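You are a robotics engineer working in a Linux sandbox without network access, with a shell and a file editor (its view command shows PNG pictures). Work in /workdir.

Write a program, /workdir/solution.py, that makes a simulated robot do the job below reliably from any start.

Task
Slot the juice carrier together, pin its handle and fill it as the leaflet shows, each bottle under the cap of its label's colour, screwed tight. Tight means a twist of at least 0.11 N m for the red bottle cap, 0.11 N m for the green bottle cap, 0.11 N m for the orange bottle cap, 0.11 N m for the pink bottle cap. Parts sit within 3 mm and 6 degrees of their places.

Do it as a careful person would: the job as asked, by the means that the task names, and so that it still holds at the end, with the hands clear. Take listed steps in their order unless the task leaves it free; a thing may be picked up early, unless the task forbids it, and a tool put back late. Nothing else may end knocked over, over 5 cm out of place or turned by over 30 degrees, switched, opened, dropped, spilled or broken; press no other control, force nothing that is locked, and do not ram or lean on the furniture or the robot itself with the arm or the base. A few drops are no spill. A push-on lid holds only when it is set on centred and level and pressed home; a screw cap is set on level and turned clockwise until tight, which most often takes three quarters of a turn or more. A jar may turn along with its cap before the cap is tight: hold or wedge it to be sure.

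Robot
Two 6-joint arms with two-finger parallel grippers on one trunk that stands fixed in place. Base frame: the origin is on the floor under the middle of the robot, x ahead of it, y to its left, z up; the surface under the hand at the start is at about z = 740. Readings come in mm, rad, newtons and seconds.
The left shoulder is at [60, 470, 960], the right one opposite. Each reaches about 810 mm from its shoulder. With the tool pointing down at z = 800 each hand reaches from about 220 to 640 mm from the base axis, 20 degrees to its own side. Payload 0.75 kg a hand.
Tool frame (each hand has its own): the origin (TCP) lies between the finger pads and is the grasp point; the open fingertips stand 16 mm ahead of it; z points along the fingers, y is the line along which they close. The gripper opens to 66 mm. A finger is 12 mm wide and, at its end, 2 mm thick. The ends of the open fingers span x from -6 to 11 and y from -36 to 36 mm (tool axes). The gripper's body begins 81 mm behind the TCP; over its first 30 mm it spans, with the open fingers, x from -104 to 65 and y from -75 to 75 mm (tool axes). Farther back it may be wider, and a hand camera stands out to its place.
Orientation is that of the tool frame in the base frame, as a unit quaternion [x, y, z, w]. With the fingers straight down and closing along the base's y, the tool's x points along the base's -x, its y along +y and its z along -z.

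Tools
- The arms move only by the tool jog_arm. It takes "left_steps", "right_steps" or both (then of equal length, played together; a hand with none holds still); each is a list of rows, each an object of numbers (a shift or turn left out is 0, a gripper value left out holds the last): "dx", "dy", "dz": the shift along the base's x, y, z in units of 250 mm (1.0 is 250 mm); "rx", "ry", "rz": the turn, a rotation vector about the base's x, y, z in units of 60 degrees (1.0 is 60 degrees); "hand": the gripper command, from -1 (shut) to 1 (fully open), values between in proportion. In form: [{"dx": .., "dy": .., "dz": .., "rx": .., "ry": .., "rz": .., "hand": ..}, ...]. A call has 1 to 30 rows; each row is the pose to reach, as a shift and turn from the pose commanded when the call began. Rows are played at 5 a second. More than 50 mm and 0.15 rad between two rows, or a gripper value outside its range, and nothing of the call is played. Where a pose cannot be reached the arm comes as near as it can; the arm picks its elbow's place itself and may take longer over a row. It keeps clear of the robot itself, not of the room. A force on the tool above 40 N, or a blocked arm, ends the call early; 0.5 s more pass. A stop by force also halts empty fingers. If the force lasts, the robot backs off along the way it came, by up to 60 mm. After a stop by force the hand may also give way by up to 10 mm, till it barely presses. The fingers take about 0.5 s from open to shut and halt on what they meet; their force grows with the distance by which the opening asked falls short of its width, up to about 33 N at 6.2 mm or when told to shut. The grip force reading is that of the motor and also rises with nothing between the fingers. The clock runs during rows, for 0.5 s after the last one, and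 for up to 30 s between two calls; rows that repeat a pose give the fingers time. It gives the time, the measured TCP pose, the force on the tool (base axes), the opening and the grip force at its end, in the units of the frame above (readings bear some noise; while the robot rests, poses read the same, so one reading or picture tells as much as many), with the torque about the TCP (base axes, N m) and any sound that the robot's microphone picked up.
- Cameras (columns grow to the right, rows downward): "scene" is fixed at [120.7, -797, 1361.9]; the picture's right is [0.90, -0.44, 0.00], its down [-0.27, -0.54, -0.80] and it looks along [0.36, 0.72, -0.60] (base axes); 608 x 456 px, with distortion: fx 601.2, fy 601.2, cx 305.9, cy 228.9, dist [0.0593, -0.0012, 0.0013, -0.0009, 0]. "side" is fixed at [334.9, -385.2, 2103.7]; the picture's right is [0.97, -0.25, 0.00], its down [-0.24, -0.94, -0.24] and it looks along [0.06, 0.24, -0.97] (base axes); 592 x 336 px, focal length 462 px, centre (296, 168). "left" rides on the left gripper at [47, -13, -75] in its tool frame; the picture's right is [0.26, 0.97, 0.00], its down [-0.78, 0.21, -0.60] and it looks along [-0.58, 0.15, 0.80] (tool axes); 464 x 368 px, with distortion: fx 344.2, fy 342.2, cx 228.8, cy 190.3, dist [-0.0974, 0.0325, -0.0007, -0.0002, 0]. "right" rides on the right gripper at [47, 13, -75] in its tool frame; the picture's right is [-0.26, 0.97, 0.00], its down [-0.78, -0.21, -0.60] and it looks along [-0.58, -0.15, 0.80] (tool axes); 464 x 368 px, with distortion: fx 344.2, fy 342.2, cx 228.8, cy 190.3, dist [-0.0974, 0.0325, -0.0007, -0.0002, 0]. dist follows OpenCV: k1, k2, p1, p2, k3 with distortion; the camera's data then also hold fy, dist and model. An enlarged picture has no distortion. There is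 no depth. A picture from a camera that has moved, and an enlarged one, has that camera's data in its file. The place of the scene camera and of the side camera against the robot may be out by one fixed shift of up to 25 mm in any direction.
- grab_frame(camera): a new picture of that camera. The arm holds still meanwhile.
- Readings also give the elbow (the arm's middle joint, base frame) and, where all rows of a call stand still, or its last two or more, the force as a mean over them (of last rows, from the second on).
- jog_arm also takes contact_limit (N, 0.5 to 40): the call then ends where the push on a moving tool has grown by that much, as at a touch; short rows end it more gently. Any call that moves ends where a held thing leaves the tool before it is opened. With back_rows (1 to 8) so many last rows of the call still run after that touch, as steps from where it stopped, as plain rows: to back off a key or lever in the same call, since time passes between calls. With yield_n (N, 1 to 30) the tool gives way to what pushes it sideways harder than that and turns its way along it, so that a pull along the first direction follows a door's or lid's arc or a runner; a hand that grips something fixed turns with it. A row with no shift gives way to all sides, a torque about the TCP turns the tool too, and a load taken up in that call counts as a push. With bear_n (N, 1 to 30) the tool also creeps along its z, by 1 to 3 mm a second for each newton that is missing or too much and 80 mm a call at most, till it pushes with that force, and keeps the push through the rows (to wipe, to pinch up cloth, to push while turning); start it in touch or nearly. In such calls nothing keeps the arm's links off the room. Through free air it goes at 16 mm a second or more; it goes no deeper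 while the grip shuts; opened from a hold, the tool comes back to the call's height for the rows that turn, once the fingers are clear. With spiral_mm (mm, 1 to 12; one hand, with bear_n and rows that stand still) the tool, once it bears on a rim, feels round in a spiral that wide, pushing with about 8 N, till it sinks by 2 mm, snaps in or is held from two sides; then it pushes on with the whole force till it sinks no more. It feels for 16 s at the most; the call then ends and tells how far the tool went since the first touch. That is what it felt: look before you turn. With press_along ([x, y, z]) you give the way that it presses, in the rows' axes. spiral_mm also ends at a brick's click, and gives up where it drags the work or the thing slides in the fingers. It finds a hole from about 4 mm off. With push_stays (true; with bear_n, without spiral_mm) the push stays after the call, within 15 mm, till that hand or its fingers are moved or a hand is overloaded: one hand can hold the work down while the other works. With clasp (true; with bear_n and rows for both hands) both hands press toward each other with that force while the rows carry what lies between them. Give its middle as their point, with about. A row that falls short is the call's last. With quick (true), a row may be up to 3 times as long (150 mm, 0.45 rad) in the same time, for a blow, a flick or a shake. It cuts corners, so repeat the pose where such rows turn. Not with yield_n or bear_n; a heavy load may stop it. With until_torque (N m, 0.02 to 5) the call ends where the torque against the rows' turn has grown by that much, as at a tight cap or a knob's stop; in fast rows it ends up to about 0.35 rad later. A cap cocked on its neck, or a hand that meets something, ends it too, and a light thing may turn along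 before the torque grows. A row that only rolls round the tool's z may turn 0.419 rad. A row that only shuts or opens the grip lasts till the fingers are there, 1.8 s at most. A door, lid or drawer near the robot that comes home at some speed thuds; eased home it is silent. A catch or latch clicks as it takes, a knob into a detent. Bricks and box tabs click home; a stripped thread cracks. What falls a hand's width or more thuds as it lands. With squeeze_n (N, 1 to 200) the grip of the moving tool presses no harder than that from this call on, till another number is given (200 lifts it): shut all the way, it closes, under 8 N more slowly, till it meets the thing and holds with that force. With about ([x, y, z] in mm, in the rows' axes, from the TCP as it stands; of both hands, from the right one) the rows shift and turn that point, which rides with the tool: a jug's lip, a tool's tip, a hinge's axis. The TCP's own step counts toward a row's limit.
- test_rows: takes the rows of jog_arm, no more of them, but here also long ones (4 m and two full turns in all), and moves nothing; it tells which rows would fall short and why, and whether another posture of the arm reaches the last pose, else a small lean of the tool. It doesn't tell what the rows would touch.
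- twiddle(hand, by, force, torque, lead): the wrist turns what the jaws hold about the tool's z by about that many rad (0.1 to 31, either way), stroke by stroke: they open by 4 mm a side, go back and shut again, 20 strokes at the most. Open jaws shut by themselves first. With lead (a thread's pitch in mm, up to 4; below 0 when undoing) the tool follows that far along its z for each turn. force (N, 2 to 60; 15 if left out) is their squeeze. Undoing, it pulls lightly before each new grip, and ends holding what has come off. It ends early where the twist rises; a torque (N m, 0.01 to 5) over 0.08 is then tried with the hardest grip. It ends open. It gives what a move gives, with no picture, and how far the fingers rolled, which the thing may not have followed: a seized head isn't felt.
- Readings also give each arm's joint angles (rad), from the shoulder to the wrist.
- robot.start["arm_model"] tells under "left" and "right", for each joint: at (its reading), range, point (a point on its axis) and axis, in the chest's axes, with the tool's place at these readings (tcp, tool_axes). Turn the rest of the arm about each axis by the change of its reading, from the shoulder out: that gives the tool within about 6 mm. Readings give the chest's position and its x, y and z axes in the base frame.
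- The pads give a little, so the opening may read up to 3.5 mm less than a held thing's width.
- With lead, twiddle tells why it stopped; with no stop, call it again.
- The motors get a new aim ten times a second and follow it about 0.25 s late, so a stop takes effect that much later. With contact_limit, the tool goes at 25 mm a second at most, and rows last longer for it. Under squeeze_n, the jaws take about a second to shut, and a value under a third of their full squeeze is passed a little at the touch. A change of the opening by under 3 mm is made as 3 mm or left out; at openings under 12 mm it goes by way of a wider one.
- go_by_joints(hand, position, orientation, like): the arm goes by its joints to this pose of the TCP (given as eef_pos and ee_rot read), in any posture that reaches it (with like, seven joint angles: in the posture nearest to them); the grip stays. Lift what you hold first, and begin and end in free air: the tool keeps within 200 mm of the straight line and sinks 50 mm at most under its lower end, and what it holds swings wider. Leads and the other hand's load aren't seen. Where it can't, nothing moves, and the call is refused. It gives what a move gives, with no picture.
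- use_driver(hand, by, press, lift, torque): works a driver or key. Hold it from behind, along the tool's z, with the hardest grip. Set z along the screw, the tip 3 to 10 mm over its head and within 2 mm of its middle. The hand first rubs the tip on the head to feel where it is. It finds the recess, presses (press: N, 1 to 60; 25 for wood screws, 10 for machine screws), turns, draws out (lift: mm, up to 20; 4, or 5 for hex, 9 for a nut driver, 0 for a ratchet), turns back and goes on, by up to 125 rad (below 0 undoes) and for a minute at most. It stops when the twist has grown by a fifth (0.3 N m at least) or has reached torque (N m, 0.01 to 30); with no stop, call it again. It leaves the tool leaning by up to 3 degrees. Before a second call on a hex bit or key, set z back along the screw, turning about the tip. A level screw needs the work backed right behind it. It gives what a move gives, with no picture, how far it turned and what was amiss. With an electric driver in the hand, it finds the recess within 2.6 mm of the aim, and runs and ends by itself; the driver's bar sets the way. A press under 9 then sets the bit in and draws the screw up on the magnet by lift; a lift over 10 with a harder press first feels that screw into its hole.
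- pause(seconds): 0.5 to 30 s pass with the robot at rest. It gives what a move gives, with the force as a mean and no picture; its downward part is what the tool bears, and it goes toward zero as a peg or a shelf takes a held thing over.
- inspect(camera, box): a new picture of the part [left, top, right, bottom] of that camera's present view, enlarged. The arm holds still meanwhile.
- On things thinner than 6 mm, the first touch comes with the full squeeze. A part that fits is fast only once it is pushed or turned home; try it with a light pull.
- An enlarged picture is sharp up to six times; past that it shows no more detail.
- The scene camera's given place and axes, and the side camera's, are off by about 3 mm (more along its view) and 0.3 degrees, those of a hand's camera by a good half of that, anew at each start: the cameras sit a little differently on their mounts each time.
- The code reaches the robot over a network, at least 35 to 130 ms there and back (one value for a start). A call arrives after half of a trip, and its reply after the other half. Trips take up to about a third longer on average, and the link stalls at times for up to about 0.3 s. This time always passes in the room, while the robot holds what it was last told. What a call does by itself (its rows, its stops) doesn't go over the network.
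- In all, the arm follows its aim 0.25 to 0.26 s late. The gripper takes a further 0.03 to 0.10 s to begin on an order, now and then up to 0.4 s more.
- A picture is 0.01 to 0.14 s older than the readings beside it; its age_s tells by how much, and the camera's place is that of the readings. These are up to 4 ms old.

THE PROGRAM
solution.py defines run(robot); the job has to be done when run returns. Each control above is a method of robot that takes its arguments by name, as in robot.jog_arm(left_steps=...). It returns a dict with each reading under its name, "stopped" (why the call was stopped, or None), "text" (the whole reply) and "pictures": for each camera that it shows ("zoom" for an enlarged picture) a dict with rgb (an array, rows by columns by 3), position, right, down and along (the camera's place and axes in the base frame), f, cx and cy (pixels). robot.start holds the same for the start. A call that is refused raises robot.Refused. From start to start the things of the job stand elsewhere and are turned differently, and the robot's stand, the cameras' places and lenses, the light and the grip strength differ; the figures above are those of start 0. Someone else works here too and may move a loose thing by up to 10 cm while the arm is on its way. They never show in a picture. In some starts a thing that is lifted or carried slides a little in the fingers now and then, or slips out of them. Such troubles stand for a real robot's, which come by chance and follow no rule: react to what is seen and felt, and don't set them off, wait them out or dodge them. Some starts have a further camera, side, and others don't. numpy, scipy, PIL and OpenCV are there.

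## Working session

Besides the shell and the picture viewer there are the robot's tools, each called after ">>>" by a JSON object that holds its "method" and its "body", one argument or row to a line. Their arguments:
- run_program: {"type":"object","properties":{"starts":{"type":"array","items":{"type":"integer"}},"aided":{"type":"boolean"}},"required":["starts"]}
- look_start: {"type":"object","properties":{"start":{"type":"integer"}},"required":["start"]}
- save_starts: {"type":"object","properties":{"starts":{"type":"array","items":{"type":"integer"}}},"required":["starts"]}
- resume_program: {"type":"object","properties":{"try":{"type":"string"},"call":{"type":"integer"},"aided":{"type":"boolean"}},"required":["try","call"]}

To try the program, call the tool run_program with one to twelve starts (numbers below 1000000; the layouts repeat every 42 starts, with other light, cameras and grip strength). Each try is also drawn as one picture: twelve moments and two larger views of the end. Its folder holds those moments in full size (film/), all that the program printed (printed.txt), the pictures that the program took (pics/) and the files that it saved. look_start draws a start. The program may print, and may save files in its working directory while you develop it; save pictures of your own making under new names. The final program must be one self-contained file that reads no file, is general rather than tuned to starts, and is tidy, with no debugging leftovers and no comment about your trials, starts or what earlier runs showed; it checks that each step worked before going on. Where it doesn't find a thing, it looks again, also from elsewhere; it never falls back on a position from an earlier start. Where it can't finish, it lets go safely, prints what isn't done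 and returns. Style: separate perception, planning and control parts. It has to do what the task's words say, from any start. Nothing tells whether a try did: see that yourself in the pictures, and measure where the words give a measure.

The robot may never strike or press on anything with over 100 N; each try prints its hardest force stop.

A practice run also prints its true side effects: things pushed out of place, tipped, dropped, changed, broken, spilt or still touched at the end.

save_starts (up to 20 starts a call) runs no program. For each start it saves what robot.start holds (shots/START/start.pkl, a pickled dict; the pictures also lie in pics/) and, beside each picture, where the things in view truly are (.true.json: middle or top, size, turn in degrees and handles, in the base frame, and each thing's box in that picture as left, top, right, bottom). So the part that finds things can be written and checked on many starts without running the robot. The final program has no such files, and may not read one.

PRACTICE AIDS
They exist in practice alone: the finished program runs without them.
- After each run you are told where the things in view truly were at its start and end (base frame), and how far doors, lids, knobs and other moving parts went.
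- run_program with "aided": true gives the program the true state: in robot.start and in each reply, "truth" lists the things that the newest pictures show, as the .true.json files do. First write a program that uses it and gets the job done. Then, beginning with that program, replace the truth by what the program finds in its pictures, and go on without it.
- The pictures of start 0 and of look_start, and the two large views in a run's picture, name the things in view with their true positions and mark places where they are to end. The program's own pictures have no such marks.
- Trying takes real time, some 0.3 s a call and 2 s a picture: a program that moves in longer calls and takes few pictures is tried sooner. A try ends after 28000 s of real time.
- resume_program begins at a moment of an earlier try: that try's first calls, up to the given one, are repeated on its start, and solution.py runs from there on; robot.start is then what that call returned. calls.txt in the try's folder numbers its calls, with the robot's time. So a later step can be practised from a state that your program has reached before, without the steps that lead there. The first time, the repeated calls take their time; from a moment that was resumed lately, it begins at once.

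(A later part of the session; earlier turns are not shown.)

```bash
cd /workdir; cat src/h_job.py
```

```text
from g_skills import *
# ======================================================================== the job

SURVEY = {'left': [(470, 330, .1, .25, 430), (590, 120, .45, .35, 450), (420, 20, .75, .2, 430), (270, 150, .9, 0, 400)],
          'right': [(400, 430, 0, .2, 430), (610, 320, .2, .35, 450), (560, 100, .5, .3, 450), (390, 60, .8, .15, 430),
                    (270, 220, .8, 0, 400)]}
LOOSE = [('bottle', colour) for colour in CELLS] + [('cap', colour) for colour in CELLS] + [('pin', None)] * 2


class Job(Worker):
    """The steps of the leaflet, each one checked."""

    def steps(self):
        """What is to be done, in order: (description, method, arguments)."""
        steps = [('finding the things', self.survey), ('bringing the floor within reach', self.prepare_building)]
        for k, (kind, place) in enumerate(BOARD_PLACES):
            steps.append((f'slotting in board {k + 1} ({kind})', self.fit_board, kind, place))
        for k, place in enumerate(PIN_PLACES):
            steps.append((f'bringing the hole for pin {k + 1} within reach', self.prepare_pin, place))
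            steps.append((f'pushing pin {k + 1} home', self.fit_pin, place))
        steps.append(('bringing the cells within reach', self.prepare_filling))
        steps += [(f'standing the {colour} bottle in its cell', self.fit_bottle, colour) for colour in CELLS]
        steps += [(f'screwing the {colour} cap tight', self.fit_cap, colour) for colour in CELLS]
        return steps

    # -------------------------------------------------------------------- getting to know the scene

    def sight_floor(self, view):
        """Adds what a view shows of the bare floor to the calibration; tells whether it showed."""
        shape, T = SHAPES['floor'], flat(*self.calibration.places[-1])
        for rough in (False, True)[self.calibration.count(view.camera) < 3:]:
            if rough:
                T = find_floor([view], around(T, 110), yaw_of(T) + steps(.25, .08))
                if T is None:
                    return False
                T = seek([view], shape, T, [steps(24, 4), steps(24, 4), 0, 0, 0, steps(.16, .04)])
            T = seek([view], shape, T, [steps(7.5, 1.5), steps(7.5, 1.5), steps(4, 4), 0, 0, steps(.03, .015)])
            fit = Fit(shape, T, spread(10, 3))
            view.doubt = spread(0, 0)
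            align([view], [fit], reach=4)
            if fit.match > .5:
                self.calibration.add(view, fit)
                misses = self.calibration.solve()
                note('calib', view.camera, rough, fit.match, misses[-1], self.calibration.places[-1])  #dbg
                return True
        dump(self, 'nofloor', [view], [fit], [T])  #dbg
        return False

    def tour(self, arm, postures):
        """Pictures from the hand's camera at each of the postures, the nearest one first."""
        postures = [q for q in postures if np.isfinite(q).all()]
        while postures:
            self.go(arm, postures.pop(np.argmin([np.abs(q - arm.q).max() for q in postures])))
            yield self.eyes.snap(arm.side)

    def survey_postures(self, arm):
        s = SIDES[arm.side]
        return [arm.chain.solve(arm.chain.looking_at(np.array([x, -s * y, TABLE + 10]), azimuth * s, tilt, distance))
                for x, y, azimuth, tilt, distance in SURVEY[arm.side]]

    def survey(self):
        """Calibrates arms and cameras on the carrier's floor and finds all things."""
        eyes = [view.given[:3, 3] for view in self.eyes.wide.values()]
        for arm in self.arms.values():
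            arm.rest = plan_rest(arm.chain, eyes)
            arm.jump(arm.rest)
        views = self.eyes.overview()
        for arm in self.arms.values():
            views += self.tour(arm, self.survey_postures(arm))
        floor = find_floor(views)
        if floor is None:
            raise Trouble('the floor of the carrier is not to be seen')
        self.calibration.places = [np.r_[floor[:2, 3], yaw_of(floor)]]
        closer = []
        for arm in reversed(self.arms.values()):
            for view in self.tour(arm, plan_calibration(arm.chain, np.r_[floor[:2, 3], TABLE + DECK], 8)):
                self.sight_floor(view)
                closer.append(view)
            if self.calibration.count(arm.side) < 4:
                raise Trouble(f'the {arm.side} hand could not be calibrated')
        self.retire()
        floor = flat(*self.calibration.places[-1])
        for view in self.eyes.close_ups(apply(floor, SHAPES['floor'].corners), margin=35):
            self.sight_floor(view)
        self.eyes.wide = {camera: view for camera, view in self.eyes.wide.items() if self.calibration.count(camera)}
        views = [self.eyes.place(view) for view in views if self.calibration.count(view.camera)]
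        self.scene = self.take_stock(views, [self.eyes.place(view) for view in closer])

    def take_stock(self, views, closer):
        things = [Thing('floor', flat(*self.calibration.places[-1]))]
        rack = find_rack(views + closer, solids(things))
        if not rack:
            raise Trouble('the rack of boards is not to be seen')
        things += rack
        things += filter(None, [find_leaflet(views, solids(things))])
        views = views + closer
        for kind, colour in LOOSE:
            thing, sure = find_loose(views, kind, colour, solids(things))
            note('found', thing, sure, thing and thing.T[:2, 3])  #dbg
            if sure < .3:
                raise Trouble(f'a {kind} is not to be seen')
            things.append(thing)
        label = label_side(views, things[0].T, solids(things))
        note('label', label)  #dbg
        if label < 0:
            things[0].T = things[0].T @ spin(Z * np.pi)
        front, left = find_table(views, things)
        things += find_strangers(views, things) + [Thing('stand', flat(0, 0))]
        dump(self, 'stock', views[:2], [Fit(t.shape, t.T, spread(0, 0)) for t in things], [])  #dbg
        return Scene(things, front, left)

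    def searches(self, point):
        """More and more pictures of the table round a point, and at last of all of it, each with its area."""
        self.retire()
        point, others = np.r_[point[:2], TABLE + 10], self.obstacles(self.arms['right'])
        area, points = around(shift(point), 130), point + np.vstack([ring(r, 0) for r in (50, 110)])
        yield self.eyes.overview() + self.eyes.close_ups(points, margin=30), area
        sights = []
        for arm in sorted(self.arms.values(), key=lambda arm: np.linalg.norm(arm.chain.shoulder - point)) * 2:
            T = plan_view(arm.chain, point, points, 110, others, sights)
            if T is not None:
                self.go(arm, arm.chain.solve(T))
                sights.append(unit(point - (T @ arm.chain.mount)[:3, 3]))
                yield [self.eyes.snap(arm.side)], area
        for arm in self.arms.values():
            yield list(self.tour(arm, self.survey_postures(arm))), WORK_AREA

    def relocate(self, thing):
        """Looks for a thing that is not where it was."""
        others, views = self.scene.solids([thing] + self.scene.cargo * (thing is self.scene.carrier)), []
        for more, area in self.searches(thing.T[:3, 3]):
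            views += more
            if thing.loose:
                found, sure = find_loose(views, thing.kind, thing.colour, others, area)
                T = found.T if sure > .42 else None
            else:
                fit = locate(views, thing, others, (4.5, 16, 120) if thing is self.scene.carrier else (4.5, 16))
                T, sure = levelled(thing, fit.T) if fit.match > MATCH[thing.kind] else None, fit.match
            dump(self, f'relocate {thing}', more[:3], [] if T is None else [Fit(thing.shape, T, spread(0, 0))], [thing.T], sure=sure)  #dbg
            if T is not None:
                self.scene.move(thing, T)
                return
        raise Trouble(f'the {thing} is nowhere to be seen')

    def refresh(self):
        """Makes sure by the fixed cameras that the loose things still stand where they stood."""
        views = self.eyes.overview()
        for thing in self.scene.loose([arm.held for arm in self.arms.values()]):
            others = self.scene.solids([thing])
            clear = [view for view in views if view.sees(thing.points(), others).mean() > .85]
            if clear and colour_at(clear, thing, thing.T, others) < .15:
                note('moved?', thing, [v.camera for v in clear])  #dbg
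                self.relocate(thing)

    # -------------------------------------------------------------------- moving things

    def park(self, thing, takers=tuple(SIDES), keep_out=(), grip=None, depth=0):
        """Sets a loose thing aside, where one of the takers can fetch it."""
        def berth():
            found = plan_parking(self.scene, self.chains, thing, takers, keep_out, grip)
            if not found:
                raise Trouble(f'there is no room to set the {thing} down')
            return found

        self.let_go(self.transfer(thing, berth, None, keep_out, depth + 1))

    def transfer(self, thing, berth_of, host, keep_out=(), depth=0):
        """Brings a thing to its berth, clearing the way or changing hands if need be; gives the arm that holds it."""
        for _ in range(7):
            berth = berth_of()
            plan = plan_transfer(self.scene, self.chains, thing, berth)
            note('plan', thing, plan and (plan.side, plan.cost, lean_of(plan.grip @ DOWN) / DEG, plan.opening, plan.short, plan.blockers))  #dbg
            if plan is None:
                takers = takers_of(self.scene, self.chains, thing, berth)
                if not (takers and thing.loose) or depth:
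                    raise OutOfReach(f'the place for the {thing} is out of reach')
                self.park(thing, takers, grip=berth.grips and berth.grips[0][0])
            elif plan.blockers and depth < 2:
                swept = [h.moved(plan.goal) for h in thing.shape.hulls]
                self.park(plan.blockers[0], keep_out=list(keep_out) + swept, depth=depth)
            elif self.take(thing, plan):
                self.put(plan, berth, host)
                return self.arms[plan.side]
            else:
                self.relocate(thing)
        raise Trouble(f'no way was found to move the {thing}')

    def reach(self, paths, widths, costs, but):
        """Chooses among ways to work at the carrier and clears the chosen one; gives the arm and the choice."""
        for _ in range(5):
            plan = plan_reach(self.scene, self.chains, paths, widths, costs, but)
            note('reach', plan)  #dbg
            if plan is None:
                break
            if not plan.blockers:
                return self.arms[plan.side], plan.choice
            self.park(plan.blockers[0], keep_out=[h.moved(paths[plan.choice, -1]) for h in gripper(max(widths))])
        raise OutOfReach(f'the {but[0]} cannot be reached')

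    def move_carrier(self, now, later, by_handle=True, must=False):
        """Slides the carrier to where the coming steps are within reach, if that is worth it or must be."""
        scene, margin = self.scene, 25 if by_handle else 45

        def at(site, mm, degrees):
            return gap(site, scene.carrier.T) < mm and abs(yaw_of(inv(site) @ scene.carrier.T)) < degrees * DEG

        ranking = [entry for entry in rank_sites(scene, self.chains, now, later, margin)
                   if not (must and at(entry[0], 25, 10))]
        for site, cost in ranking[:12]:
            note('site', site[:2, 3], yaw_of(site) / DEG, cost, 'from', scene.carrier.T[:2, 3], yaw_of(scene.carrier.T) / DEG)  #dbg
            for _ in range(10):
                within = all(np.isfinite(job_cost(scene, self.chains, scene.carrier.T[None], job)) for job in now)
                if at(site, 8, 5) and within:
                    return
                plan = None if at(site, 2, 1) else plan_drag(scene, self.chains, site, by_handle, margin)
                note('drag plan', plan and (plan.side, plan.cost, len(plan.sites), plan.blockers))  #dbg
                if plan is None:
                    break
                if plan.blockers:
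                    swept = [hull.moved(T) for T in [*plan.sites[::3], site] for hull in footprint(12)]
                    self.park(plan.blockers[0], keep_out=swept)
                elif not self.drag(plan, by_handle):
                    self.relocate(scene.carrier)
        raise Trouble('the carrier cannot be brought within reach')

    # -------------------------------------------------------------------- the steps of the leaflet

    def cell_jobs(self):
        return [cell_options(self.chains, place, [t for t in self.scene.things if t.colour == colour])
                for colour, place in CELLS.items()]

    def prepare_building(self, must=False):
        """Brings the floor to where the boards that are still in the rack can be slotted in."""
        scene = Scene([t for t in self.scene.things if not t.loose], self.scene.front, self.scene.left)
        boards, jobs = [thing for thing in scene.things if thing.kind in BOARDS], []
        for board, (_, place) in zip(boards, BOARD_PLACES[-len(boards):]):
            jobs.append(board_options(scene, self.chains, board, place))
            scene.things.remove(board)
        self.move_carrier(jobs, [pin_options(place) for place in PIN_PLACES] + [self.cell_jobs()], False, must)

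    def prepare_pin(self, place, must=False):
        later = [pin_options(PIN_PLACES[1])] * int(place[0, 3] < 0) + [self.cell_jobs()]
        self.move_carrier(pin_options(place), later, must=must)

    def prepare_filling(self, must=False):
        self.move_carrier(self.cell_jobs(), [], must=must)

    def bring(self, part, place):
        """Takes a part to the carrier, unless it is there already."""
        carrier = self.scene.carrier
        if part not in self.scene.cargo:
            self.refresh()
            arm = self.transfer(part, lambda: berth_for(part.kind, carrier.T, place), carrier)
            self.scene.load(part)
            self.let_go(arm)

    def misfit(self, part, place):
        """Looks at a part in the carrier; gives its twist from its place."""
        if not self.busy:
            self.watch(part)
        at = self.seating(self.busy, part)[1]
        off = min((untwist(inv(place @ turn) @ at) for turn in likenesses(part.kind)), key=lambda x: abs(x[5]))
        note('MISFIT', part, off)  #dbg
        return off

    def watch(self, thing):
        """Brings a hand's camera to where it sees a thing."""
        points = thing.points()
        for arm in sorted(self.arms.values(), key=lambda arm: np.linalg.norm(arm.chain.shoulder - points[0])):
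            T = plan_view(arm.chain, points.mean(0), points, 50, self.scene.solids([thing]))
            if T is not None:
                return self.go(arm, arm.chain.solve(T))
        raise Trouble(f'there is no view of the {thing}')

    def fit_board(self, kind, place):
        board = self.scene.first(kind)
        self.bring(board, place)
        for _ in range(4):
            off = self.misfit(board, place)
            if np.linalg.norm(off[:3]) < 2.2 and np.linalg.norm(off[3:]) < 3.5 * DEG:
                return self.scene.build_in(board, place)
            paths, costs = tap_paths(board)
            arm, choice = self.reach(paths, (0, 0, 0), costs, [board])
            self.tap(arm, paths[choice])
        raise Trouble(f'the {kind} board does not sit in its place')

    def fit_pin(self, place):
        scene = self.scene
        berth = berth_for('pin', scene.carrier.T, place)

        def cost(pin):
            plan = pin.loose and plan_transfer(scene, self.chains, pin, berth)
            return plan.cost if plan else np.inf if pin.loose else -1

        pin = min((thing for thing in scene.things if thing.kind == 'pin'), key=cost)
        self.bring(pin, place)
        for _ in range(5):
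            off = self.misfit(pin, place)
            if off[0] < -1.8:
                paths, widths, costs = squeeze_paths(place)
                arm, choice = self.reach(scene.carrier.T @ paths, widths, costs, [pin])
                self.squeeze(arm, pin, place, choice)
            elif abs(off[3]) > 4 * DEG:
                paths, widths, costs = square_paths(place)
                arm, choice = self.reach(scene.carrier.T @ paths, widths, costs, [pin])
                self.roll(arm, pin, place, paths[choice])
            else:
                return scene.build_in(pin, place)
        raise Trouble('the pin does not sit in its place')

    def fit_bottle(self, colour):
        bottle = self.scene.first('bottle', colour)
        self.bring(bottle, CELLS[colour])
        off = self.misfit(bottle, CELLS[colour])
        if np.abs(off[:2]).max() > 6 or abs(off[2]) > 3:
            raise Trouble(f'the {bottle} does not stand in its cell')
        bottle.T = self.scene.carrier.T @ CELLS[colour] @ shift(*off[:2], 0)

    def fit_cap(self, colour):
        bottle, cap = self.scene.first('bottle', colour), self.scene.first('cap', colour)
        if cap not in self.scene.cargo:
            self.refresh()
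            arm = self.transfer(cap, lambda: berth_for('cap', bottle.T, shift(0, 0, CAP_SET)), bottle)
            self.scene.load(cap)
            self.let_go(arm)
        raise Trouble('not written')


def run(robot):
    job = Job(robot)
    for description, step, *arguments in job.steps():
        step(*arguments)
```

```bash
cd /workdir; sed -n 1,330p src/e_plan.py
```

```text
from d_find import *
# ======================================================================== planning

PAD = 2.0               # tool x of the middle of the finger pads
TIP = 16.0              # tool z of the fingertips
APPROACH = 45.0         # length of the last straight stretch to a grasp
BLOCKED = 4.0           # cost of having to move a loose thing out of the way
THICKNESS = {'cross': 6, 'side': 6, 'handle': 6, 'pin': 16, 'bottle': 26, 'cap': 30, 'floor': 2 * FORK_Y}


class Scene:
    """What stands on the table, as last seen."""

    def __init__(self, things, front, left):
        self.things, self.front, self.left = things, front, left
        # Only as far as the things of the job stand is the table known to be bare.
        self.right = min(thing.T[1, 3] for thing in things if thing.kind not in ('stranger', 'leaflet')) - 20
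        self.carrier = things[0]
        self.cargo = []

    def fixed(self, but=()):
        return solids([thing for thing in self.things if not thing.loose], but)

    def loose(self, but=()):
        return [thing for thing in self.things if thing.loose and thing not in but]

    def solids(self, but=()):
        return solids(self.things, but)

    def move_carrier(self, T):
        for thing in self.cargo:
            thing.T = T @ inv(self.carrier.T) @ thing.T
        self.carrier.T = T

    def move(self, thing, T):
        if thing is self.carrier:
            self.move_carrier(T)
        thing.T = T

    def load(self, thing):
        """Notes that a thing is now in the carrier and goes where that goes."""
        thing.loose = False
        self.cargo.append(thing)

    def build_in(self, thing, place):
        """Makes a thing that is home a part of the carrier."""
        self.things.remove(thing)
        self.cargo.remove(thing)
        self.carrier.shape = self.carrier.shape.plus(thing.shape, place)

    def first(self, kind, colour=None):
        return next(thing for thing in self.things if (thing.kind, thing.colour) == (kind, colour))


def clearance(parts, poses, obstacles, enough=20.0):
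    """Least distance from obstacles of solids that ride at each of the poses, up to enough."""
    shape, poses = poses.shape[:-2], poses.reshape(-1, 4, 4)
    R, p = poses[:, :3, :3], poses[:, :3, 3]
    least = np.full(len(poses), float(enough))
    for part in parts:
        centres = R @ part.centre + p
        for obstacle in obstacles:
            near = np.flatnonzero((obstacle.distance(centres) < part.radius + enough) & (least > -3))
            if not len(near):
                continue
            normals = obstacle.planes[:, :3] @ R[near]
            offsets = (p[near] @ obstacle.planes[:, :3].T + obstacle.planes[:, 3])[..., None]
            close = (normals @ part.corners.T + offsets).min(2).max(1) < least[near]
            near, normals, offsets = near[close], normals[close], offsets[close]
            edges = (normals @ part.points.T + offsets).max(1).min(1) - part.growth
            corners = part.distance((obstacle.corners - p[near, None]) @ R[near]).min(1) - obstacle.growth
            least[near] = np.minimum(least[near], np.minimum(edges, corners))
    return least.reshape(shape)


def height_of(parts, poses):
    """How far the lowest corner of the solids is above the table."""
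    return np.min([(poses[..., 2, :3] @ part.corners.T).min(-1) - part.growth for part in parts], 0) \
        + poses[..., 2, 3] - TABLE


def risk(chain, poses, width, fixed, loose):
    """Cost of having the gripper at each pose: strain, narrow gaps, and loose things in the way."""
    parts = gripper(width)
    cost = np.where(height_of(parts, poses) > 1, chain.strain(poses), np.inf)
    ok = np.isfinite(cost)
    room, elbow_room = clearance(parts, poses[ok], fixed, 12), clearance(parts, poses[ok], loose, 15)
    cost[ok] += np.where(room > -1, 2 * np.exp(-room / 2.5), np.inf) + BLOCKED * np.exp(-(elbow_room - 3).clip(0) / 3)
    return cost


def in_the_way(parts, poses, things, margin):
    return [thing for thing in things if clearance(parts, poses, thing.hulls(), margin).min() < margin]


def grip_at(point, tilt, flip, beyond, azimuth=0.0):
    """Tool pose, in a thing's frame, with the pads on a point and the fingertips somewhat beyond it."""
    return shift(point) @ pointing(azimuth, tilt * DEG, flip * np.pi) @ shift(-PAD, 0, beyond - TIP)


def grips(kind):
    """The ways to hold a kind of thing, and their costs.  The fingers close along the thing's y."""
    points, tilts, beyond = {
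        'cross': ([(s, 0, WALL - 9) for s in (-26, 26)], (0, 10, 20, 30, 40), 9),
        'side': ([(s, 0, WALL - 7) for s in (-32, -25, -18)], (0, 15, 25, 30, 35, 40), 7),
        'handle': ([(s, 0, HANDLE_TOP - 9) for s in (-22, 0)], (0, 15, 30, 45), 12),
        'pin': ([(0, 0, 2)], (-30, -15, 0, 15, 30, 45), 5),
        'bottle': ([(0, 0, BOTTLE_TOP - 7)], (0, 12, 20, 28, 36, 45), 6),
        'cap': ([(0, 0, 9)], (0, 12, 20, 28, 36, 45), 5)}[kind]
    options = list(itertools.product(points, tilts, (0, 1)))
    return (np.array([grip_at(point, tilt, flip, beyond) for point, tilt, flip in options]),
            np.array([(tilt / 42) ** 2 + (point[0] / 70) ** 2 + .15 * flip for point, tilt, flip in options]))


def likenesses(kind):
    """The turns about its upright axis that leave a thing the same."""
    count = 16 if kind in ROUND else 1 if kind == 'pin' else 2
    return np.array([spin(Z * 2 * np.pi * k / count) for k in range(count)])


class Berth:
    """Where a thing is to go and the way there.

    Stations are (distance, pose of the thing against its goal), from the goal outward.
    The thing may be let go at the first few of them.  Nearer than the mouth, it may touch.
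    """

    def __init__(self, goals, stations, stops=1, mouth=0.0, costs=0.0):
        self.goals, self.costs = np.reshape(goals, (-1, 4, 4)), np.ravel(costs)
        self.distances, self.offsets = np.array([d for d, _ in stations]), np.array([T for _, T in stations])
        self.stops, self.mouth = stops, mouth
        self.grips = None           # the only grips that will do, where it matters

    @staticmethod
    def from_above(goals, heights, **options):
        return Berth(goals, [(height, shift(0, 0, height)) for height in heights], **options)

    def offset(self, distance):
        k = np.clip(np.searchsorted(self.distances, distance) - 1, 0, len(self.distances) - 2)
        near, far = self.distances[k:k + 2]
        return between(self.offsets[k], self.offsets[k + 1], (distance - near) / (far - near))


def berth_for(kind, host, place):
    """The berth of a part at its place in the carrier, or of a cap on its bottle."""
    goal = host @ place
    if kind == 'pin':
        goal = goal @ shift(-PIN_SHORT, 0, 0) @ rolled(place, PIN_ROLL)
        berth = Berth(goal, [(d, shift(-d, 0, 0)) for d in (0, 7, 14, 23)], mouth=PIN_SHAFT - PIN_SHORT)
        berth.grips = PIN_GRIP[None], np.zeros(1)
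        return berth
    mouth = 8 if kind in ('cross', 'cap') else WALL
    heights = {'side': (0, 6, 12, 17, 30, 45)}.get(kind, (0, mouth / 2, mouth)) + (mouth + 13,)
    return Berth.from_above(goal, heights, stops=4 if kind == 'side' else 1, mouth=mouth)


Transfer = collections.namedtuple('Transfer', 'cost side grip likeness opening lean goal turn short blockers')


def approaches(kind):
    """Openings of the fingers round a thing, sideways leans that keep them off its neighbours, and their costs."""
    plain = [(THICKNESS[kind] + play, 0.0, cost) for play, cost in ((16, 0), (10, .15), (6, .4))]
    leans = {'side': [(12, 6, .7)], 'pin': [(28, 12, .8), (28, 24, 1.4)]}.get(kind, [])
    return plain + [(width, way * lean * DEG, cost) for width, lean, cost in leans for way in (-1, 1)]


def leaning(kind, angle):
    """A lean of the hand about the upper edge of a side board, or about a pin."""
    if kind == 'pin':
        return shift(0, 0, 7 * abs(angle)) @ spin(X * angle)
    return shift(0, 0, WALL - 10) @ spin(X * angle) @ shift(0, 0, 10 - WALL)


def pick_path(tools):
    return np.array([tools @ shift(0, 0, -back) for back in (0, 15, 30, APPROACH)] + [shift(0, 0, 25) @ tools])


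def pick_costs(scene, chain, thing, holds):
    """For each likeness of a thing and each grip: the cost of taking it, and the approach for that."""
    frames = (thing.T @ likenesses(thing.kind))[:, None]
    fixed, loose = scene.fixed([thing]), solids(scene.loose([thing]))
    costs = np.array([risk(chain, pick_path(frames @ leaning(thing.kind, lean) @ holds), width, fixed, loose).max(0)
                      + extra for width, lean, extra in approaches(thing.kind)])
    return costs.min(0), costs.argmin(0)


def plan_transfer(scene, chains, thing, berth):
    """The best way to take a thing to a berth in one grip, or None."""
    holds, hold_costs = berth.grips or grips(thing.kind)
    turns = likenesses(thing.kind)
    stations = (berth.goals[:, None] @ berth.offsets[:, None, None] @ turns).reshape(len(berth.offsets), -1, 4, 4)
    goal_costs = np.repeat(berth.costs + np.zeros(len(berth.goals)), len(turns))
    release = THICKNESS[thing.kind] + 6
    fixed, loose = scene.fixed([thing]), scene.loose([thing])
    best = None
    for side, chain in chains.items():
        picks, ways = pick_costs(scene, chain, thing, holds)
        for g in np.argsort(picks.min(0) + hold_costs):
            k = picks[:, g].argmin()
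            if not picks[k, g] + hold_costs[g] < (best.cost if best else np.inf):
                break
            path = stations @ holds[g]
            held = risk(chain, path, THICKNESS[thing.kind], fixed, solids(loose))
            costs = np.maximum(np.maximum.accumulate(held[::-1])[::-1][:berth.stops],
                               risk(chain, pick_path(path[:berth.stops])[:3], release, fixed, solids(loose)).max(0))
            costs = costs + .05 * berth.distances[:berth.stops, None] + goal_costs
            stop, j = np.unravel_index(costs.argmin(), costs.shape)
            cost = picks[k, g] + hold_costs[g] + costs[stop, j]
            if cost < (best.cost if best else np.inf):
                opening, lean, _ = approaches(thing.kind)[ways[k, g]]
                tool = thing.T @ turns[k] @ leaning(thing.kind, lean) @ holds[g]
                blockers = in_the_way(gripper(opening), pick_path(tool), loose, 3.5)
                blockers += [t for t in in_the_way(gripper(release), path[stop:, j], loose, 3.5) if t not in blockers]
                best = Transfer(cost, side, holds[g], turns[k], opening, lean, berth.goals[j // len(turns)],
                                turns[j % len(turns)], berth.distances[stop], blockers)
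    return best


def plan_parking(scene, chains, thing, takers, keep_out=(), grip=None, count=10):
    """A berth on free parts of the table from where one of the takers can fetch a thing with ease."""
    is_pin = thing.kind == 'pin'
    places = grid((scene.front + 40, 700), (scene.right, scene.left - 45), 14, np.arange(12 if is_pin else 1) * np.pi / 6)
    poses = np.array([flat(*place, TABLE + 8 * is_pin) for place in places])
    middles = (poses @ [12 * is_pin, 0, 0, 1])[:, :3]
    room = np.full(len(places), np.inf)
    for hulls, spare in [(keep_out, 10)] + [(other.hulls(), 18) for other in scene.things if other is not thing]:
        for hull in hulls:
            tall = 18 * (hull.corners[:, 2].max() > TABLE + 45) + 10 * (thing.kind == 'bottle')
            for z in (10, 45):
                room = np.minimum(room, hull.distance(middles * [1, 1, 0] + (TABLE + z) * Z) - 20 - spare - tall)
    places, poses, middles, room = (values[room > 0] for values in (places, poses, middles, room))
    holds, turns = grips(thing.kind)[0], likenesses(thing.kind)[::2]
    fixed, loose = scene.fixed([thing]), solids(scene.loose([thing]))
    givers = [(chain, holds[np.isfinite(pick_costs(scene, chain, thing, holds)[0]).any(0)]) for chain in chains.values()]
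    giving = np.min([chain.strain(poses[:, None, None] @ turns[::2, None] @ usable[::3]).min((1, 2), initial=np.inf)
                     for chain, usable in givers], 0)
    tools = poses[:, None] @ turns @ (holds[4] if grip is None else grip)
    taking = np.min([chains[side].strain(tools).min(1) for side in takers], 0)
    costs = giving + taking + np.exp(-room / 20) + np.linalg.norm(middles - thing.T[:3, 3], axis=1) / 600
    rows = np.argsort(costs)[:min(400, np.isfinite(costs).sum())]
    costs[rows] += np.min([risk(chains[side], tools[rows], THICKNESS[thing.kind] + 10, fixed, loose).min(1)
                           for side in takers], 0) - taking[rows]
    found = peaks(places[rows], 1 / costs[rows], 0, 20, count)
    goals = [flat(*place, TABLE + 8 * is_pin) for place, _ in found]
    return goals and Berth.from_above(goals, (0, 15, 35), costs=[1 / score for _, score in found])


Reach = collections.namedtuple('Reach', 'cost side choice blockers')


def plan_reach(scene, chains, paths, widths, costs, but=()):
    """The best of several ways, each a row of tool poses with the fingers that wide, and its arm; or None."""
    fixed, loose, best = scene.fixed(but), scene.loose(but), None
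    for side, chain in chains.items():
        totals = costs + np.max([risk(chain, paths[:, k], width, fixed, solids(loose))
                                 for k, width in enumerate(widths)], 0)
        if totals.min() < (best.cost if best else np.inf):
            blockers = in_the_way(gripper(max(widths)), paths[totals.argmin()], loose, 3.5)
            best = Reach(totals.min(), side, totals.argmin(), blockers)
    return best


def tap_paths(board):
    """Ways to bring the shut fingertips down on the higher end of a board."""
    x = 26 * np.sign(board.T[2, 0] + 1e-9) * (board.kind == 'cross' or abs(board.T[2, 0]) > DEG)
    top = apply(board.T, [x, 0, HANDLE_TOP if board.kind == 'handle' else WALL])
    options = list(itertools.product((-1, 1), (0, 15, 30), (0, 1)))
    tools = np.array([grip_at(top, tilt, flip, 0, yaw_of(board.T) + way * np.pi / 2) for way, tilt, flip in options])
    return (np.array([[shift(0, 0, height) @ tool for height in (40, 15, 0)] for tool in tools]),
            np.array([(tilt / 25) ** 2 for _, tilt, _ in options]))


# ------------------------------------------------------------------------ pins

PIN_SHORT = 13.0        # how far a pin still sticks out when the hand lets it go
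PIN_ROLL = 19 * DEG     # the roll that keeps the fingers clear of the boards meanwhile
PIN_GRIP = grip_at((-2, 0, 3), 10, 0, 5)
PIN_SPAN = 2 * FORK_Y + PIN_HEAD        # over the fork and the head of a pin that is home
SQUEEZES = [(20, 0), (30, 0), (42, 0), (30, 1), (42, 1)]       # tilt and flip of the tool


def rolled(place, angle):
    """A roll of a pin that leans the hand on it away from the middle of the carrier."""
    return spin(X * np.sign(place[0, 3]) * angle)


def squeezing(place, choice, middle, above):
    """Tool pose against the carrier with the fingers astride fork and pin, their tips above its axis."""
    tilt, flip = SQUEEZES[choice]
    return grip_at((place[0, 3], middle, PIN_Z), tilt, flip, -above, np.pi * (place[0, 3] > 0))


def squeeze_paths(place):
    """Ways to squeeze a pin home, against the carrier: paths, widths and costs."""
    paths = [[squeezing(place, choice, middle, above) for middle, above in ((-18, APPROACH), (-18, 20), (-18, 0), (-10, 4))]
             for choice in range(len(SQUEEZES))]
    return np.array(paths), (66, 66, 66, 52), np.array([(tilt / 45) ** 2 + .15 * flip for tilt, flip in SQUEEZES])


def square_paths(place):
    """The way to roll a pin that is home by its head, against the carrier: paths, widths and costs."""
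    path = [place @ rolled(place, roll) @ grip_at((-2, 0, 3), 10, 0, 3) @ shift(0, 0, -back)
            for roll, back in ((PIN_ROLL, APPROACH), (PIN_ROLL, 15), (PIN_ROLL, 0), (2 * DEG, 0), (2 * DEG, 20))]
    return np.array([path]), (24, 24, 24, 17, 17), np.zeros(1)


# ------------------------------------------------------------------------ caps

Stroke = collections.namedtuple('Stroke', 'cost side grip start sweep')
CAP_SET = BOTTLE_TOP - 8       # height of a cap's rim above its bottle's foot when it is set on
CAP_OPENING = 37.0


def cap_grip(tilt, flip):
    return grip_at((0, 0, 8), tilt, flip, 8)


def plan_strokes(scene, chains, bottle, cap):
    """The grip and the clockwise sweep with which a cap is best screwed down in its cell, or None."""
    step = 5 * DEG
    yaws = np.arange(72) * -step
    frames = np.array([flat(*bottle.T[:2, 3], yaw, bottle.T[2, 3] + CAP_SET - 4) for yaw in yaws])
    fixed, loose = scene.fixed([bottle, cap]), solids(scene.loose([bottle, cap]))
    best = None
    for side, tilt, flip in itertools.product(chains, (16, 22, 28, 34), (0, 1)):
        costs = risk(chains[side], frames @ cap_grip(tilt, flip), CAP_OPENING, fixed, loose)
        rolls = chains[side].solve(frames @ cap_grip(tilt, flip))[:, 5]
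        for length in range(4, 15):
            windows = (np.arange(72)[:, None] + np.arange(length + 1)) % 72
            total = costs[windows].max(1) + 12 / length + (tilt / 35) ** 2 + .2 * flip
```

```bash
cd /workdir; sed -n 331,590p src/e_plan.py; cat exp/cap2.py
```

```text
            total[~(np.ptp(rolls[windows], axis=1) < 2.5)] = np.inf
            if total.min() < (best.cost if best else np.inf):
                best = Stroke(total.min(), side, cap_grip(tilt, flip), yaws[total.argmin()], length * step)
    return best


# ------------------------------------------------------------------------ where to work

def job_cost(scene, chains, sites, options):
    """For each site, the least cost of a job; an option is (side, tool poses against the carrier, cost)."""
    best = np.full(len(sites), np.inf)
    corners = np.vstack([hull.corners for hull in PALM])
    walls = [thing.hulls()[0] for thing in scene.things if thing.kind in ('stand', 'leaflet')]
    for side, tools, cost in sorted(options, key=lambda option: option[2]):
        rows = np.flatnonzero(best > cost + .05)
        costs = cost + chains[side].strain(sites[rows, None] @ tools).max(1)
        rows, costs = rows[costs < best[rows]], costs[costs < best[rows]]
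        points = np.vstack([apply(T, corners) for T in tools]) @ sites[rows, :3, :3].swapaxes(1, 2)
        room = np.min([wall.distance(points + sites[rows, None, :3, 3]).min(1) for wall in walls], 0)
        best[rows] = np.minimum(best[rows], costs + np.where(room > 4, 2 * np.exp(-room / 8), np.inf))
    return best


def board_options(scene, chains, board, place):
    holds, costs = grips(board.kind)
    berth = berth_for(board.kind, np.eye(4), place)
    options = []
    for side, chain in chains.items():
        picks = np.minimum(pick_costs(scene, chain, board, holds)[0].min(0), np.inf) + costs
        options += [(side, berth.goals[0] @ turn @ berth.offsets[[0, -1]] @ holds[g], picks[g] - picks.min())
                    for g in np.argsort(picks)[:10] if np.isfinite(picks[g]) for turn in likenesses(board.kind)]
    return options


def pin_options(place):
    """The three jobs at a pin: starting it, squeezing it home, and rolling it square."""
    berth = berth_for('pin', np.eye(4), place)
    jobs = [[(side, berth.goals[0] @ berth.offsets[[0, -1]] @ PIN_GRIP, 0.0) for side in SIDES]]
    for paths, _, costs in (squeeze_paths(place), square_paths(place)):
        jobs.append([(side, path[[0, -2]], cost - costs.min()) for side in SIDES for path, cost in zip(paths, costs)])
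    return jobs


def cell_options(chains, place, things):
    """The ends of a stroke on the cap in a cell; an arm that cannot reach the things needs them handed over."""
    options = []
    for side, chain in chains.items():
        handed = sum(not np.isfinite(chain.strain(t.T @ likenesses(t.kind) @ grips(t.kind)[0][6])).any() for t in things)
        for tilt, flip in itertools.product((22, 34), (0, 1)):
            ends = [place @ flat(0, 0, yaw * DEG, CAP_SET + up) @ cap_grip(tilt, flip)
                    for yaw, up in ((-24, 0), (24, 0), (0, 60))]
            options.append((side, np.array(ends), .8 * handed + (tilt - 22) / 25 + .2 * flip))
    return options


def footprint(margin):
    return [block((-102 - margin, 102 + margin), (-68 - margin, 68 + margin), (0, 60), 12)]


def site_room(scene, sites):
    """Distance of the carrier at each site from the things that have to stay and from the table's edges."""
    corners = footprint(0)[0].corners @ sites[..., :3, :3].swapaxes(-1, -2) + sites[..., None, :3, 3]
    edges = np.minimum(corners[..., 0].min(-1) - scene.front, scene.left - corners[..., 1].max(-1))
    stay = solids([thing for thing in scene.things if thing.kind in ('rack', 'leaflet', 'stranger')])
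    return np.minimum(edges, clearance(footprint(0), sites, stay, 30))


def crowding(scene, sites, margin):
    """For each loose thing, at which sites it would be in the way."""
    return {thing: clearance(footprint(0), sites, thing.hulls(), 80) < (margin if thing.kind == 'bottle' else 10)
            for thing in scene.loose()}


def rank_sites(scene, chains, now, later, margin):
    """Sites for the carrier, the best first, with their costs; the present site is among them.

    The jobs of now have to be within reach.  Each group of later jobs had better be, or it costs another move.
    """
    here = scene.carrier.T
    places = grid((scene.front + 75, 560), (-260, 200), 16, yaw_of(here) + np.arange(24) * 15 * DEG)
    sites = np.array([flat(*place) for place in places])
    sites = np.concatenate([[here], sites[site_room(scene, sites) > 13]])
    costs = np.zeros(len(sites))
    for options in now:
        costs += job_cost(scene, chains, sites, options)
        sites, costs = sites[np.isfinite(costs)], costs[np.isfinite(costs)]
    for group in later:
        extra = np.minimum(sum(job_cost(scene, chains, sites, options) for options in group), 99)
        costs += np.minimum(extra - extra.min(initial=.6 * len(group)), 1.5)
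    shifts = np.linalg.norm(sites[:, :3, 3] - here[:3, 3], axis=1)
    turns = np.abs(wrap(np.arctan2(sites[:, 1, 0], sites[:, 0, 0]) - yaw_of(here)))
    costs += (shifts + turns > 1e-6) * (1.3 + shifts / 250 + turns / 1.5 + .7 * sum(crowding(scene, sites, margin).values()))
    return [(sites[k], costs[k]) for k in np.argsort(costs)]


Drag = collections.namedtuple('Drag', 'cost side grip sites blockers')


def carrier_grips(by_handle):
    """Grips on the handle, or else on a fork."""
    if by_handle:
        holds, costs = grips('handle')
        return np.concatenate(HANDLE_PLACE @ likenesses('handle')[:, None] @ holds), np.tile(costs, 2)
    options = list(itertools.product((-FORK_X, FORK_X), range(4), (0, 20, 35, 48), (0, 1)))
    return (np.array([grip_at((x, 0, FORK_TOP - 11), tilt, flip, 9, k * np.pi / 2) for x, k, tilt, flip in options]),
            np.array([(tilt / 50) ** 2 + .2 * (k % 2) + .15 * flip for _, k, tilt, flip in options]))


def drag_ways(here, site):
    """Ways over the table from one site to another, each as poses at most 12 mm and 6 degrees apart."""
    start = np.r_[here[:2, 3], yaw_of(here)]
    change = np.r_[site[:2, 3] - here[:2, 3], wrap(yaw_of(site) - yaw_of(here))]
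    detours = [(0, 0)] + [(r * np.cos(a), r * np.sin(a)) for r in (35, 70) for a in np.arange(8) * np.pi / 4]
    for (first, last), detour in itertools.product(((.5, .5), (0, 0), (1, 1), (.2, .8)), detours):
        vias = [start + np.r_[change[:2] * share + detour, change[2] * turned]
                for share, turned in ((first, .5 * (first == .5)), (last, 1 - .5 * (first == .5)))]
        corners = [start] + vias + [start + change]
        legs = [np.linspace(a, b, int(np.ceil(np.abs((b - a) / [9, 9, .1]).max())) + 1)[1:]
                for a, b in zip(corners, corners[1:])]
        yield np.array([flat(*place) for place in np.vstack([[start]] + legs)])


def plan_drag(scene, chains, site, by_handle, margin):
    """A drag of the carrier to a site, or as far towards it as one grip goes; None where there is no way."""
    holds, hold_costs = carrier_grips(by_handle)
    width = 20 if by_handle else 38
    ways = []
    for sites in drag_ways(scene.carrier.T, site):
        room = site_room(scene, sites)
        if (room > np.minimum(room[0] - 1 + np.arange(len(sites)), 9)).all():
            blockers = [thing for thing, at in crowding(scene, sites, 14).items() if at.any()]
            blockers += [thing for thing, at in crowding(scene, site[None], margin).items() if at[0] and thing not in blockers]
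            ways.append((len(sites) / 25 + .7 * len(blockers), sites, blockers))
    best = None
    fixed, loose = scene.fixed([scene.carrier]), scene.loose()
    for way_cost, sites, blockers in sorted(ways, key=lambda way: way[0])[:4]:
        rest = [thing for thing in loose if thing not in blockers]
        for side, chain in chains.items():
            tools = sites[:, None] @ holds
            costs = risk(chain, tools, width, fixed, solids(rest))
            costs[0] = risk(chain, pick_path(tools[0]), width, fixed, solids(rest)).max(0)
            costs[1:][~(np.abs(np.diff(chain.solve(tools), axis=0)).max(-1) < .5)] = np.inf
            undone = 1 - np.arange(len(sites)) / max(len(sites) - 1, 1)
            costs = np.maximum.accumulate(costs) + hold_costs + way_cost + (2 * (undone > 0) + 6 * undone)[:, None]
            costs[:min(4, len(sites) - 1)] = np.inf
            end, g = np.unravel_index(costs.argmin(), costs.shape)
            if costs[end, g] < (best.cost if best else np.inf):
                swept = np.concatenate([pick_path(tools[0, g]), tools[:end + 1, g]])
                best = Drag(costs[end, g], side, holds[g], sites[:end + 1], blockers + in_the_way(gripper(width), swept, rest, 4))
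    return best


# ------------------------------------------------------------------------ routes and viewpoints

def raised(chain, q, height):
    """Joints with the tool higher up, and nearer to the shoulder if need be."""
    T = chain.tool(q)
    inward = unit((chain.shoulder - T[:3, 3]) * [1, 1, 0])
    for back in (0, 20, 45, 80):
        higher = shift(Z * height + inward * back) @ T
        if np.isfinite(chain.strain(higher)) and np.abs(chain.solve(higher) - q).max() < 1.2:
            return chain.solve(higher)
    return q


def joint_line(chain, a, b, step):
    """Joint angles from a (left out) to b, with the tool moving by about a step or less between them."""
    sweep = np.abs(b - a) @ [450, 450, 400, 150, 200, 100]
    tools = [chain.tool(q) for q in np.linspace(a, b, int(sweep / 150) + 2)]
    longest = max(max(gap(A, B), 260 * np.linalg.norm(untwist(inv(A) @ B)[3:])) for A, B in zip(tools, tools[1:]))
    return np.linspace(a, b, int(longest * (len(tools) - 1) / step) + 2)[1:]


def plan_route(chain, start, end, parts, obstacles, rest):
    """Corners, in joint angles, of a way that keeps the solids of the hand clear; None if there is none."""
    lifts = [(0, 0), (30, 30), (70, 0), (0, 70), (70, 70), (130, 50), (50, 130), (130, 130), (200, 120), (120, 200)]
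    ways = [[raised(chain, start, a), raised(chain, end, b)] for a, b in lifts]
    ways += [[raised(chain, start, h), raised(chain, (start + end) / 2, 2 * h), raised(chain, end, h)] for h in (50, 110)]
    ways += [[raised(chain, start, h), rest, raised(chain, end, h)] for h in (0, 70, 150)]
    best, best_slack = None, -12
    for vias in ways:
        corners = [start]
        for q in vias + [end]:
            if np.abs(q - corners[-1]).max() > 1e-6:
                corners.append(q)
        line = [start] + [q for a, b in zip(corners, corners[1:]) for q in joint_line(chain, a, b, 14)]
        poses = np.array([chain.tool(q) for q in line])
        room = np.minimum(clearance(parts, poses, obstacles, 22), height_of(parts, poses))
        travel = np.r_[0, np.cumsum(np.linalg.norm(np.diff(poses[:, :3, 3], axis=0), axis=1))]
        need = np.minimum(np.minimum(room[0] + .15 * travel, room[-1] + .15 * (travel[-1] - travel)) - 1.5, 20)
        slack = (room - need).min()
        if slack >= 0:
            return corners[1:]
        if slack > best_slack and room.min() > min(room[0], room[-1], 5) - 2:
            best, best_slack = corners[1:], slack
    return best


def viewpoints(chain, target, distances, obstacles):
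    """Tool poses, well within reach and clear of things, from which the hand's camera sees a point; their strain."""
    outward = np.arctan2(*(target - chain.shoulder)[1::-1])
    poses = np.array([chain.looking_at(target, outward + azimuth * DEG, tilt * DEG, distance, roll * DEG)
                      for azimuth in range(-100, 101, 20) for tilt in (-30, -12, 6, 24, 42)
                      for distance in distances for roll in (-45, 0, 45)])
    poses = poses[(chain.strain(poses) < .9) & (height_of(gripper(66), poses) > 45)]
    poses = poses[clearance(gripper(66), poses, obstacles, 35) >= 35]
    return poses, chain.strain(poses)


def plan_view(chain, target, points, radius, obstacles, sights=()):
    """The tool pose from which most of the points are seen, across the lines of sight that there are already."""
    poses, strain = viewpoints(chain, target, max(3.2 * radius, 200) * np.array([1, 1.35, 1.8]), obstacles)
    eyes = (poses @ chain.mount)[:, :3, 3]
    near = [hull for hull in obstacles if hull.distance(target) < 450]
    worth = np.exp(-.4 * strain) * np.linalg.norm(eyes - target, axis=1) ** -.4
    for sight in sights:
        worth *= .25 + np.linalg.norm(np.cross(unit(target - eyes), sight), axis=1)
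    best, best_worth = None, 0
    for k in np.argsort(-worth)[:120]:
        if worth[k] > best_worth:
            seen = worth[k] * np.mean(~hidden(points, eyes[k], near)) ** 1.5
            if seen > best_worth:
                best, best_worth = poses[k], seen
    return best


def plan_calibration(chain, target, count):
    """Joint angles, as unlike each other as can be, from which the hand's camera sees a point from well above."""
    poses, _ = viewpoints(chain, target, (290, 360, 430), [])
    poses = poses[(height_of(gripper(66), poses) > 185) & (poses[:, 0, 3] < 560)]
    joints, chosen = chain.solve(poses), []
    apart = -np.linalg.norm(joints - joints.mean(0), axis=1)
    while len(chosen) < min(count, len(joints)):
        chosen.append(joints[apart.argmax()])
        apart = np.min([np.linalg.norm((joints - q) * [2, 2, 1.5, 1, 1, .5], axis=1) for q in chosen], 0)
    return chosen


def takers_of(scene, chains, thing, berth):
    """The arms that reach a berth."""
    holds = (berth.grips or grips(thing.kind))[0]
    tools = (berth.goals[0] @ berth.offsets[[0, -1], None] @ likenesses(thing.kind))[:, :, None] @ holds
    costs = {side: risk(chain, tools, THICKNESS[thing.kind], scene.fixed([thing]), []).max(0).min()
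             for side, chain in chains.items()}
    return [side for side in chains if costs[side] < min(costs.values()) + 1]


def plan_rest(chain, eyes):
    """Joint angles of the folded arm that least hide the table from the fixed cameras."""
    points = np.c_[grid((250, 600), (-350, 300), 50)[:, :2], np.full(8 * 14, TABLE + 20)]
    postures = [np.array([waist, -.75, 2.26, 0, 1.41, 0]) for waist in (.4, 0, .8, -.5, 1.2, -1)]
    covered = [sum(hidden(points, eye, arm_solids(chain, q, 66)).sum() for eye in eyes) + 2 * k
               for k, q in enumerate(postures)]
    return postures[np.argmin(covered)]
def tr(name):
    t=[v for k,v in DEV['truth'].items() if name in k];return t[0] if t else None
def experiment(job):
    sc=job.scene;bottle,cap=sc.first('bottle','orange'),sc.first('cap','orange')
    plan=plan_strokes(sc,job.chains,bottle,cap)
    arm=job.arms[plan.side];axis=cap.T[:3,3].copy()
    tool=lambda yaw: flat(*axis[:2],yaw,axis[2])@plan.grip
    job.hover(arm,tool(plan.start)@shift(0,0,-APPROACH),42)
    seen=job.sight(arm,cap);axis=seen[:3,3].copy()
    job.close_in(arm,tool(plan.start))
    def truth(tag):
        job.eyes.snap(arm.side);c,b,f=tr('orange bottle cap'),tr('orange juice'),tr('floor')
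        note(tag,'cap',c['centre'],c['yaw'],'bottle',b['centre'],b['yaw'],b['tilt'],'rel',wrap(c['yaw']-b['yaw'],360),f['centre'],f['yaw'])
    for k in range(12):
        arm.grip(0)
        st=job.swing(arm,axis,plan.grip,plan.start,plan.start-plan.sweep,free=False,push=-Z*8,until_torque=.08)
        y=plan.start+wrap(yaw_of(arm.T@inv(plan.grip))-plan.start)
        arm.follow([arm.target]*2,False)
        arm.grip(CAP_OPENING)
        job.swing(arm,axis,plan.grip,y,plan.start)
        truth('%d %s'%(k,st))
        axis[2]-=.33
    job.plan,job.axis=plan,axis;save(job,50)
    mid=plan.start-plan.sweep/2;inward=unit((sc.carrier.T[:3,3]-axis)*[1,1,0])
    for P,F in((3,0),(10,0),(8,4),(8,7),(8,10)):
        for th in (.03,.05,.08,.11,.14,.18,.22):
            arm.glide(tool(mid+10*DEG));arm.settle(tool(mid+10*DEG),.8,2)
            arm.grip(0);push=-Z*P+inward*F;at=axis+inward*(6 if F else 0)
            arm.follow(arm.chain.solve(np.array([flat(*at[:2],mid+10*DEG,at[2])@plan.grip]*3)),False,push)
            ys=np.linspace(mid+10*DEG,mid-12*DEG,10)
            st=arm.follow(arm.chain.solve(np.array([flat(*at[:2],y,at[2])@plan.grip for y in ys])),False,push,exact=True,until_torque=th)
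            r=job.link.readings;C=arm.T@inv(plan.grip);y=mid+wrap(yaw_of(C)-mid)
            note('  ',P,F,th,bool(st),(y-mid)/DEG,C[:3,3]-axis,np.array(r[arm.side+'_ft_force']),'Mtool %.3f'%(np.array(r[arm.side+'_moment'])@arm.T[:3,2]))
            arm.glide(tool(y),3,free=False);arm.grip(CAP_OPENING)
            truth('     ')
            if not st: break
```

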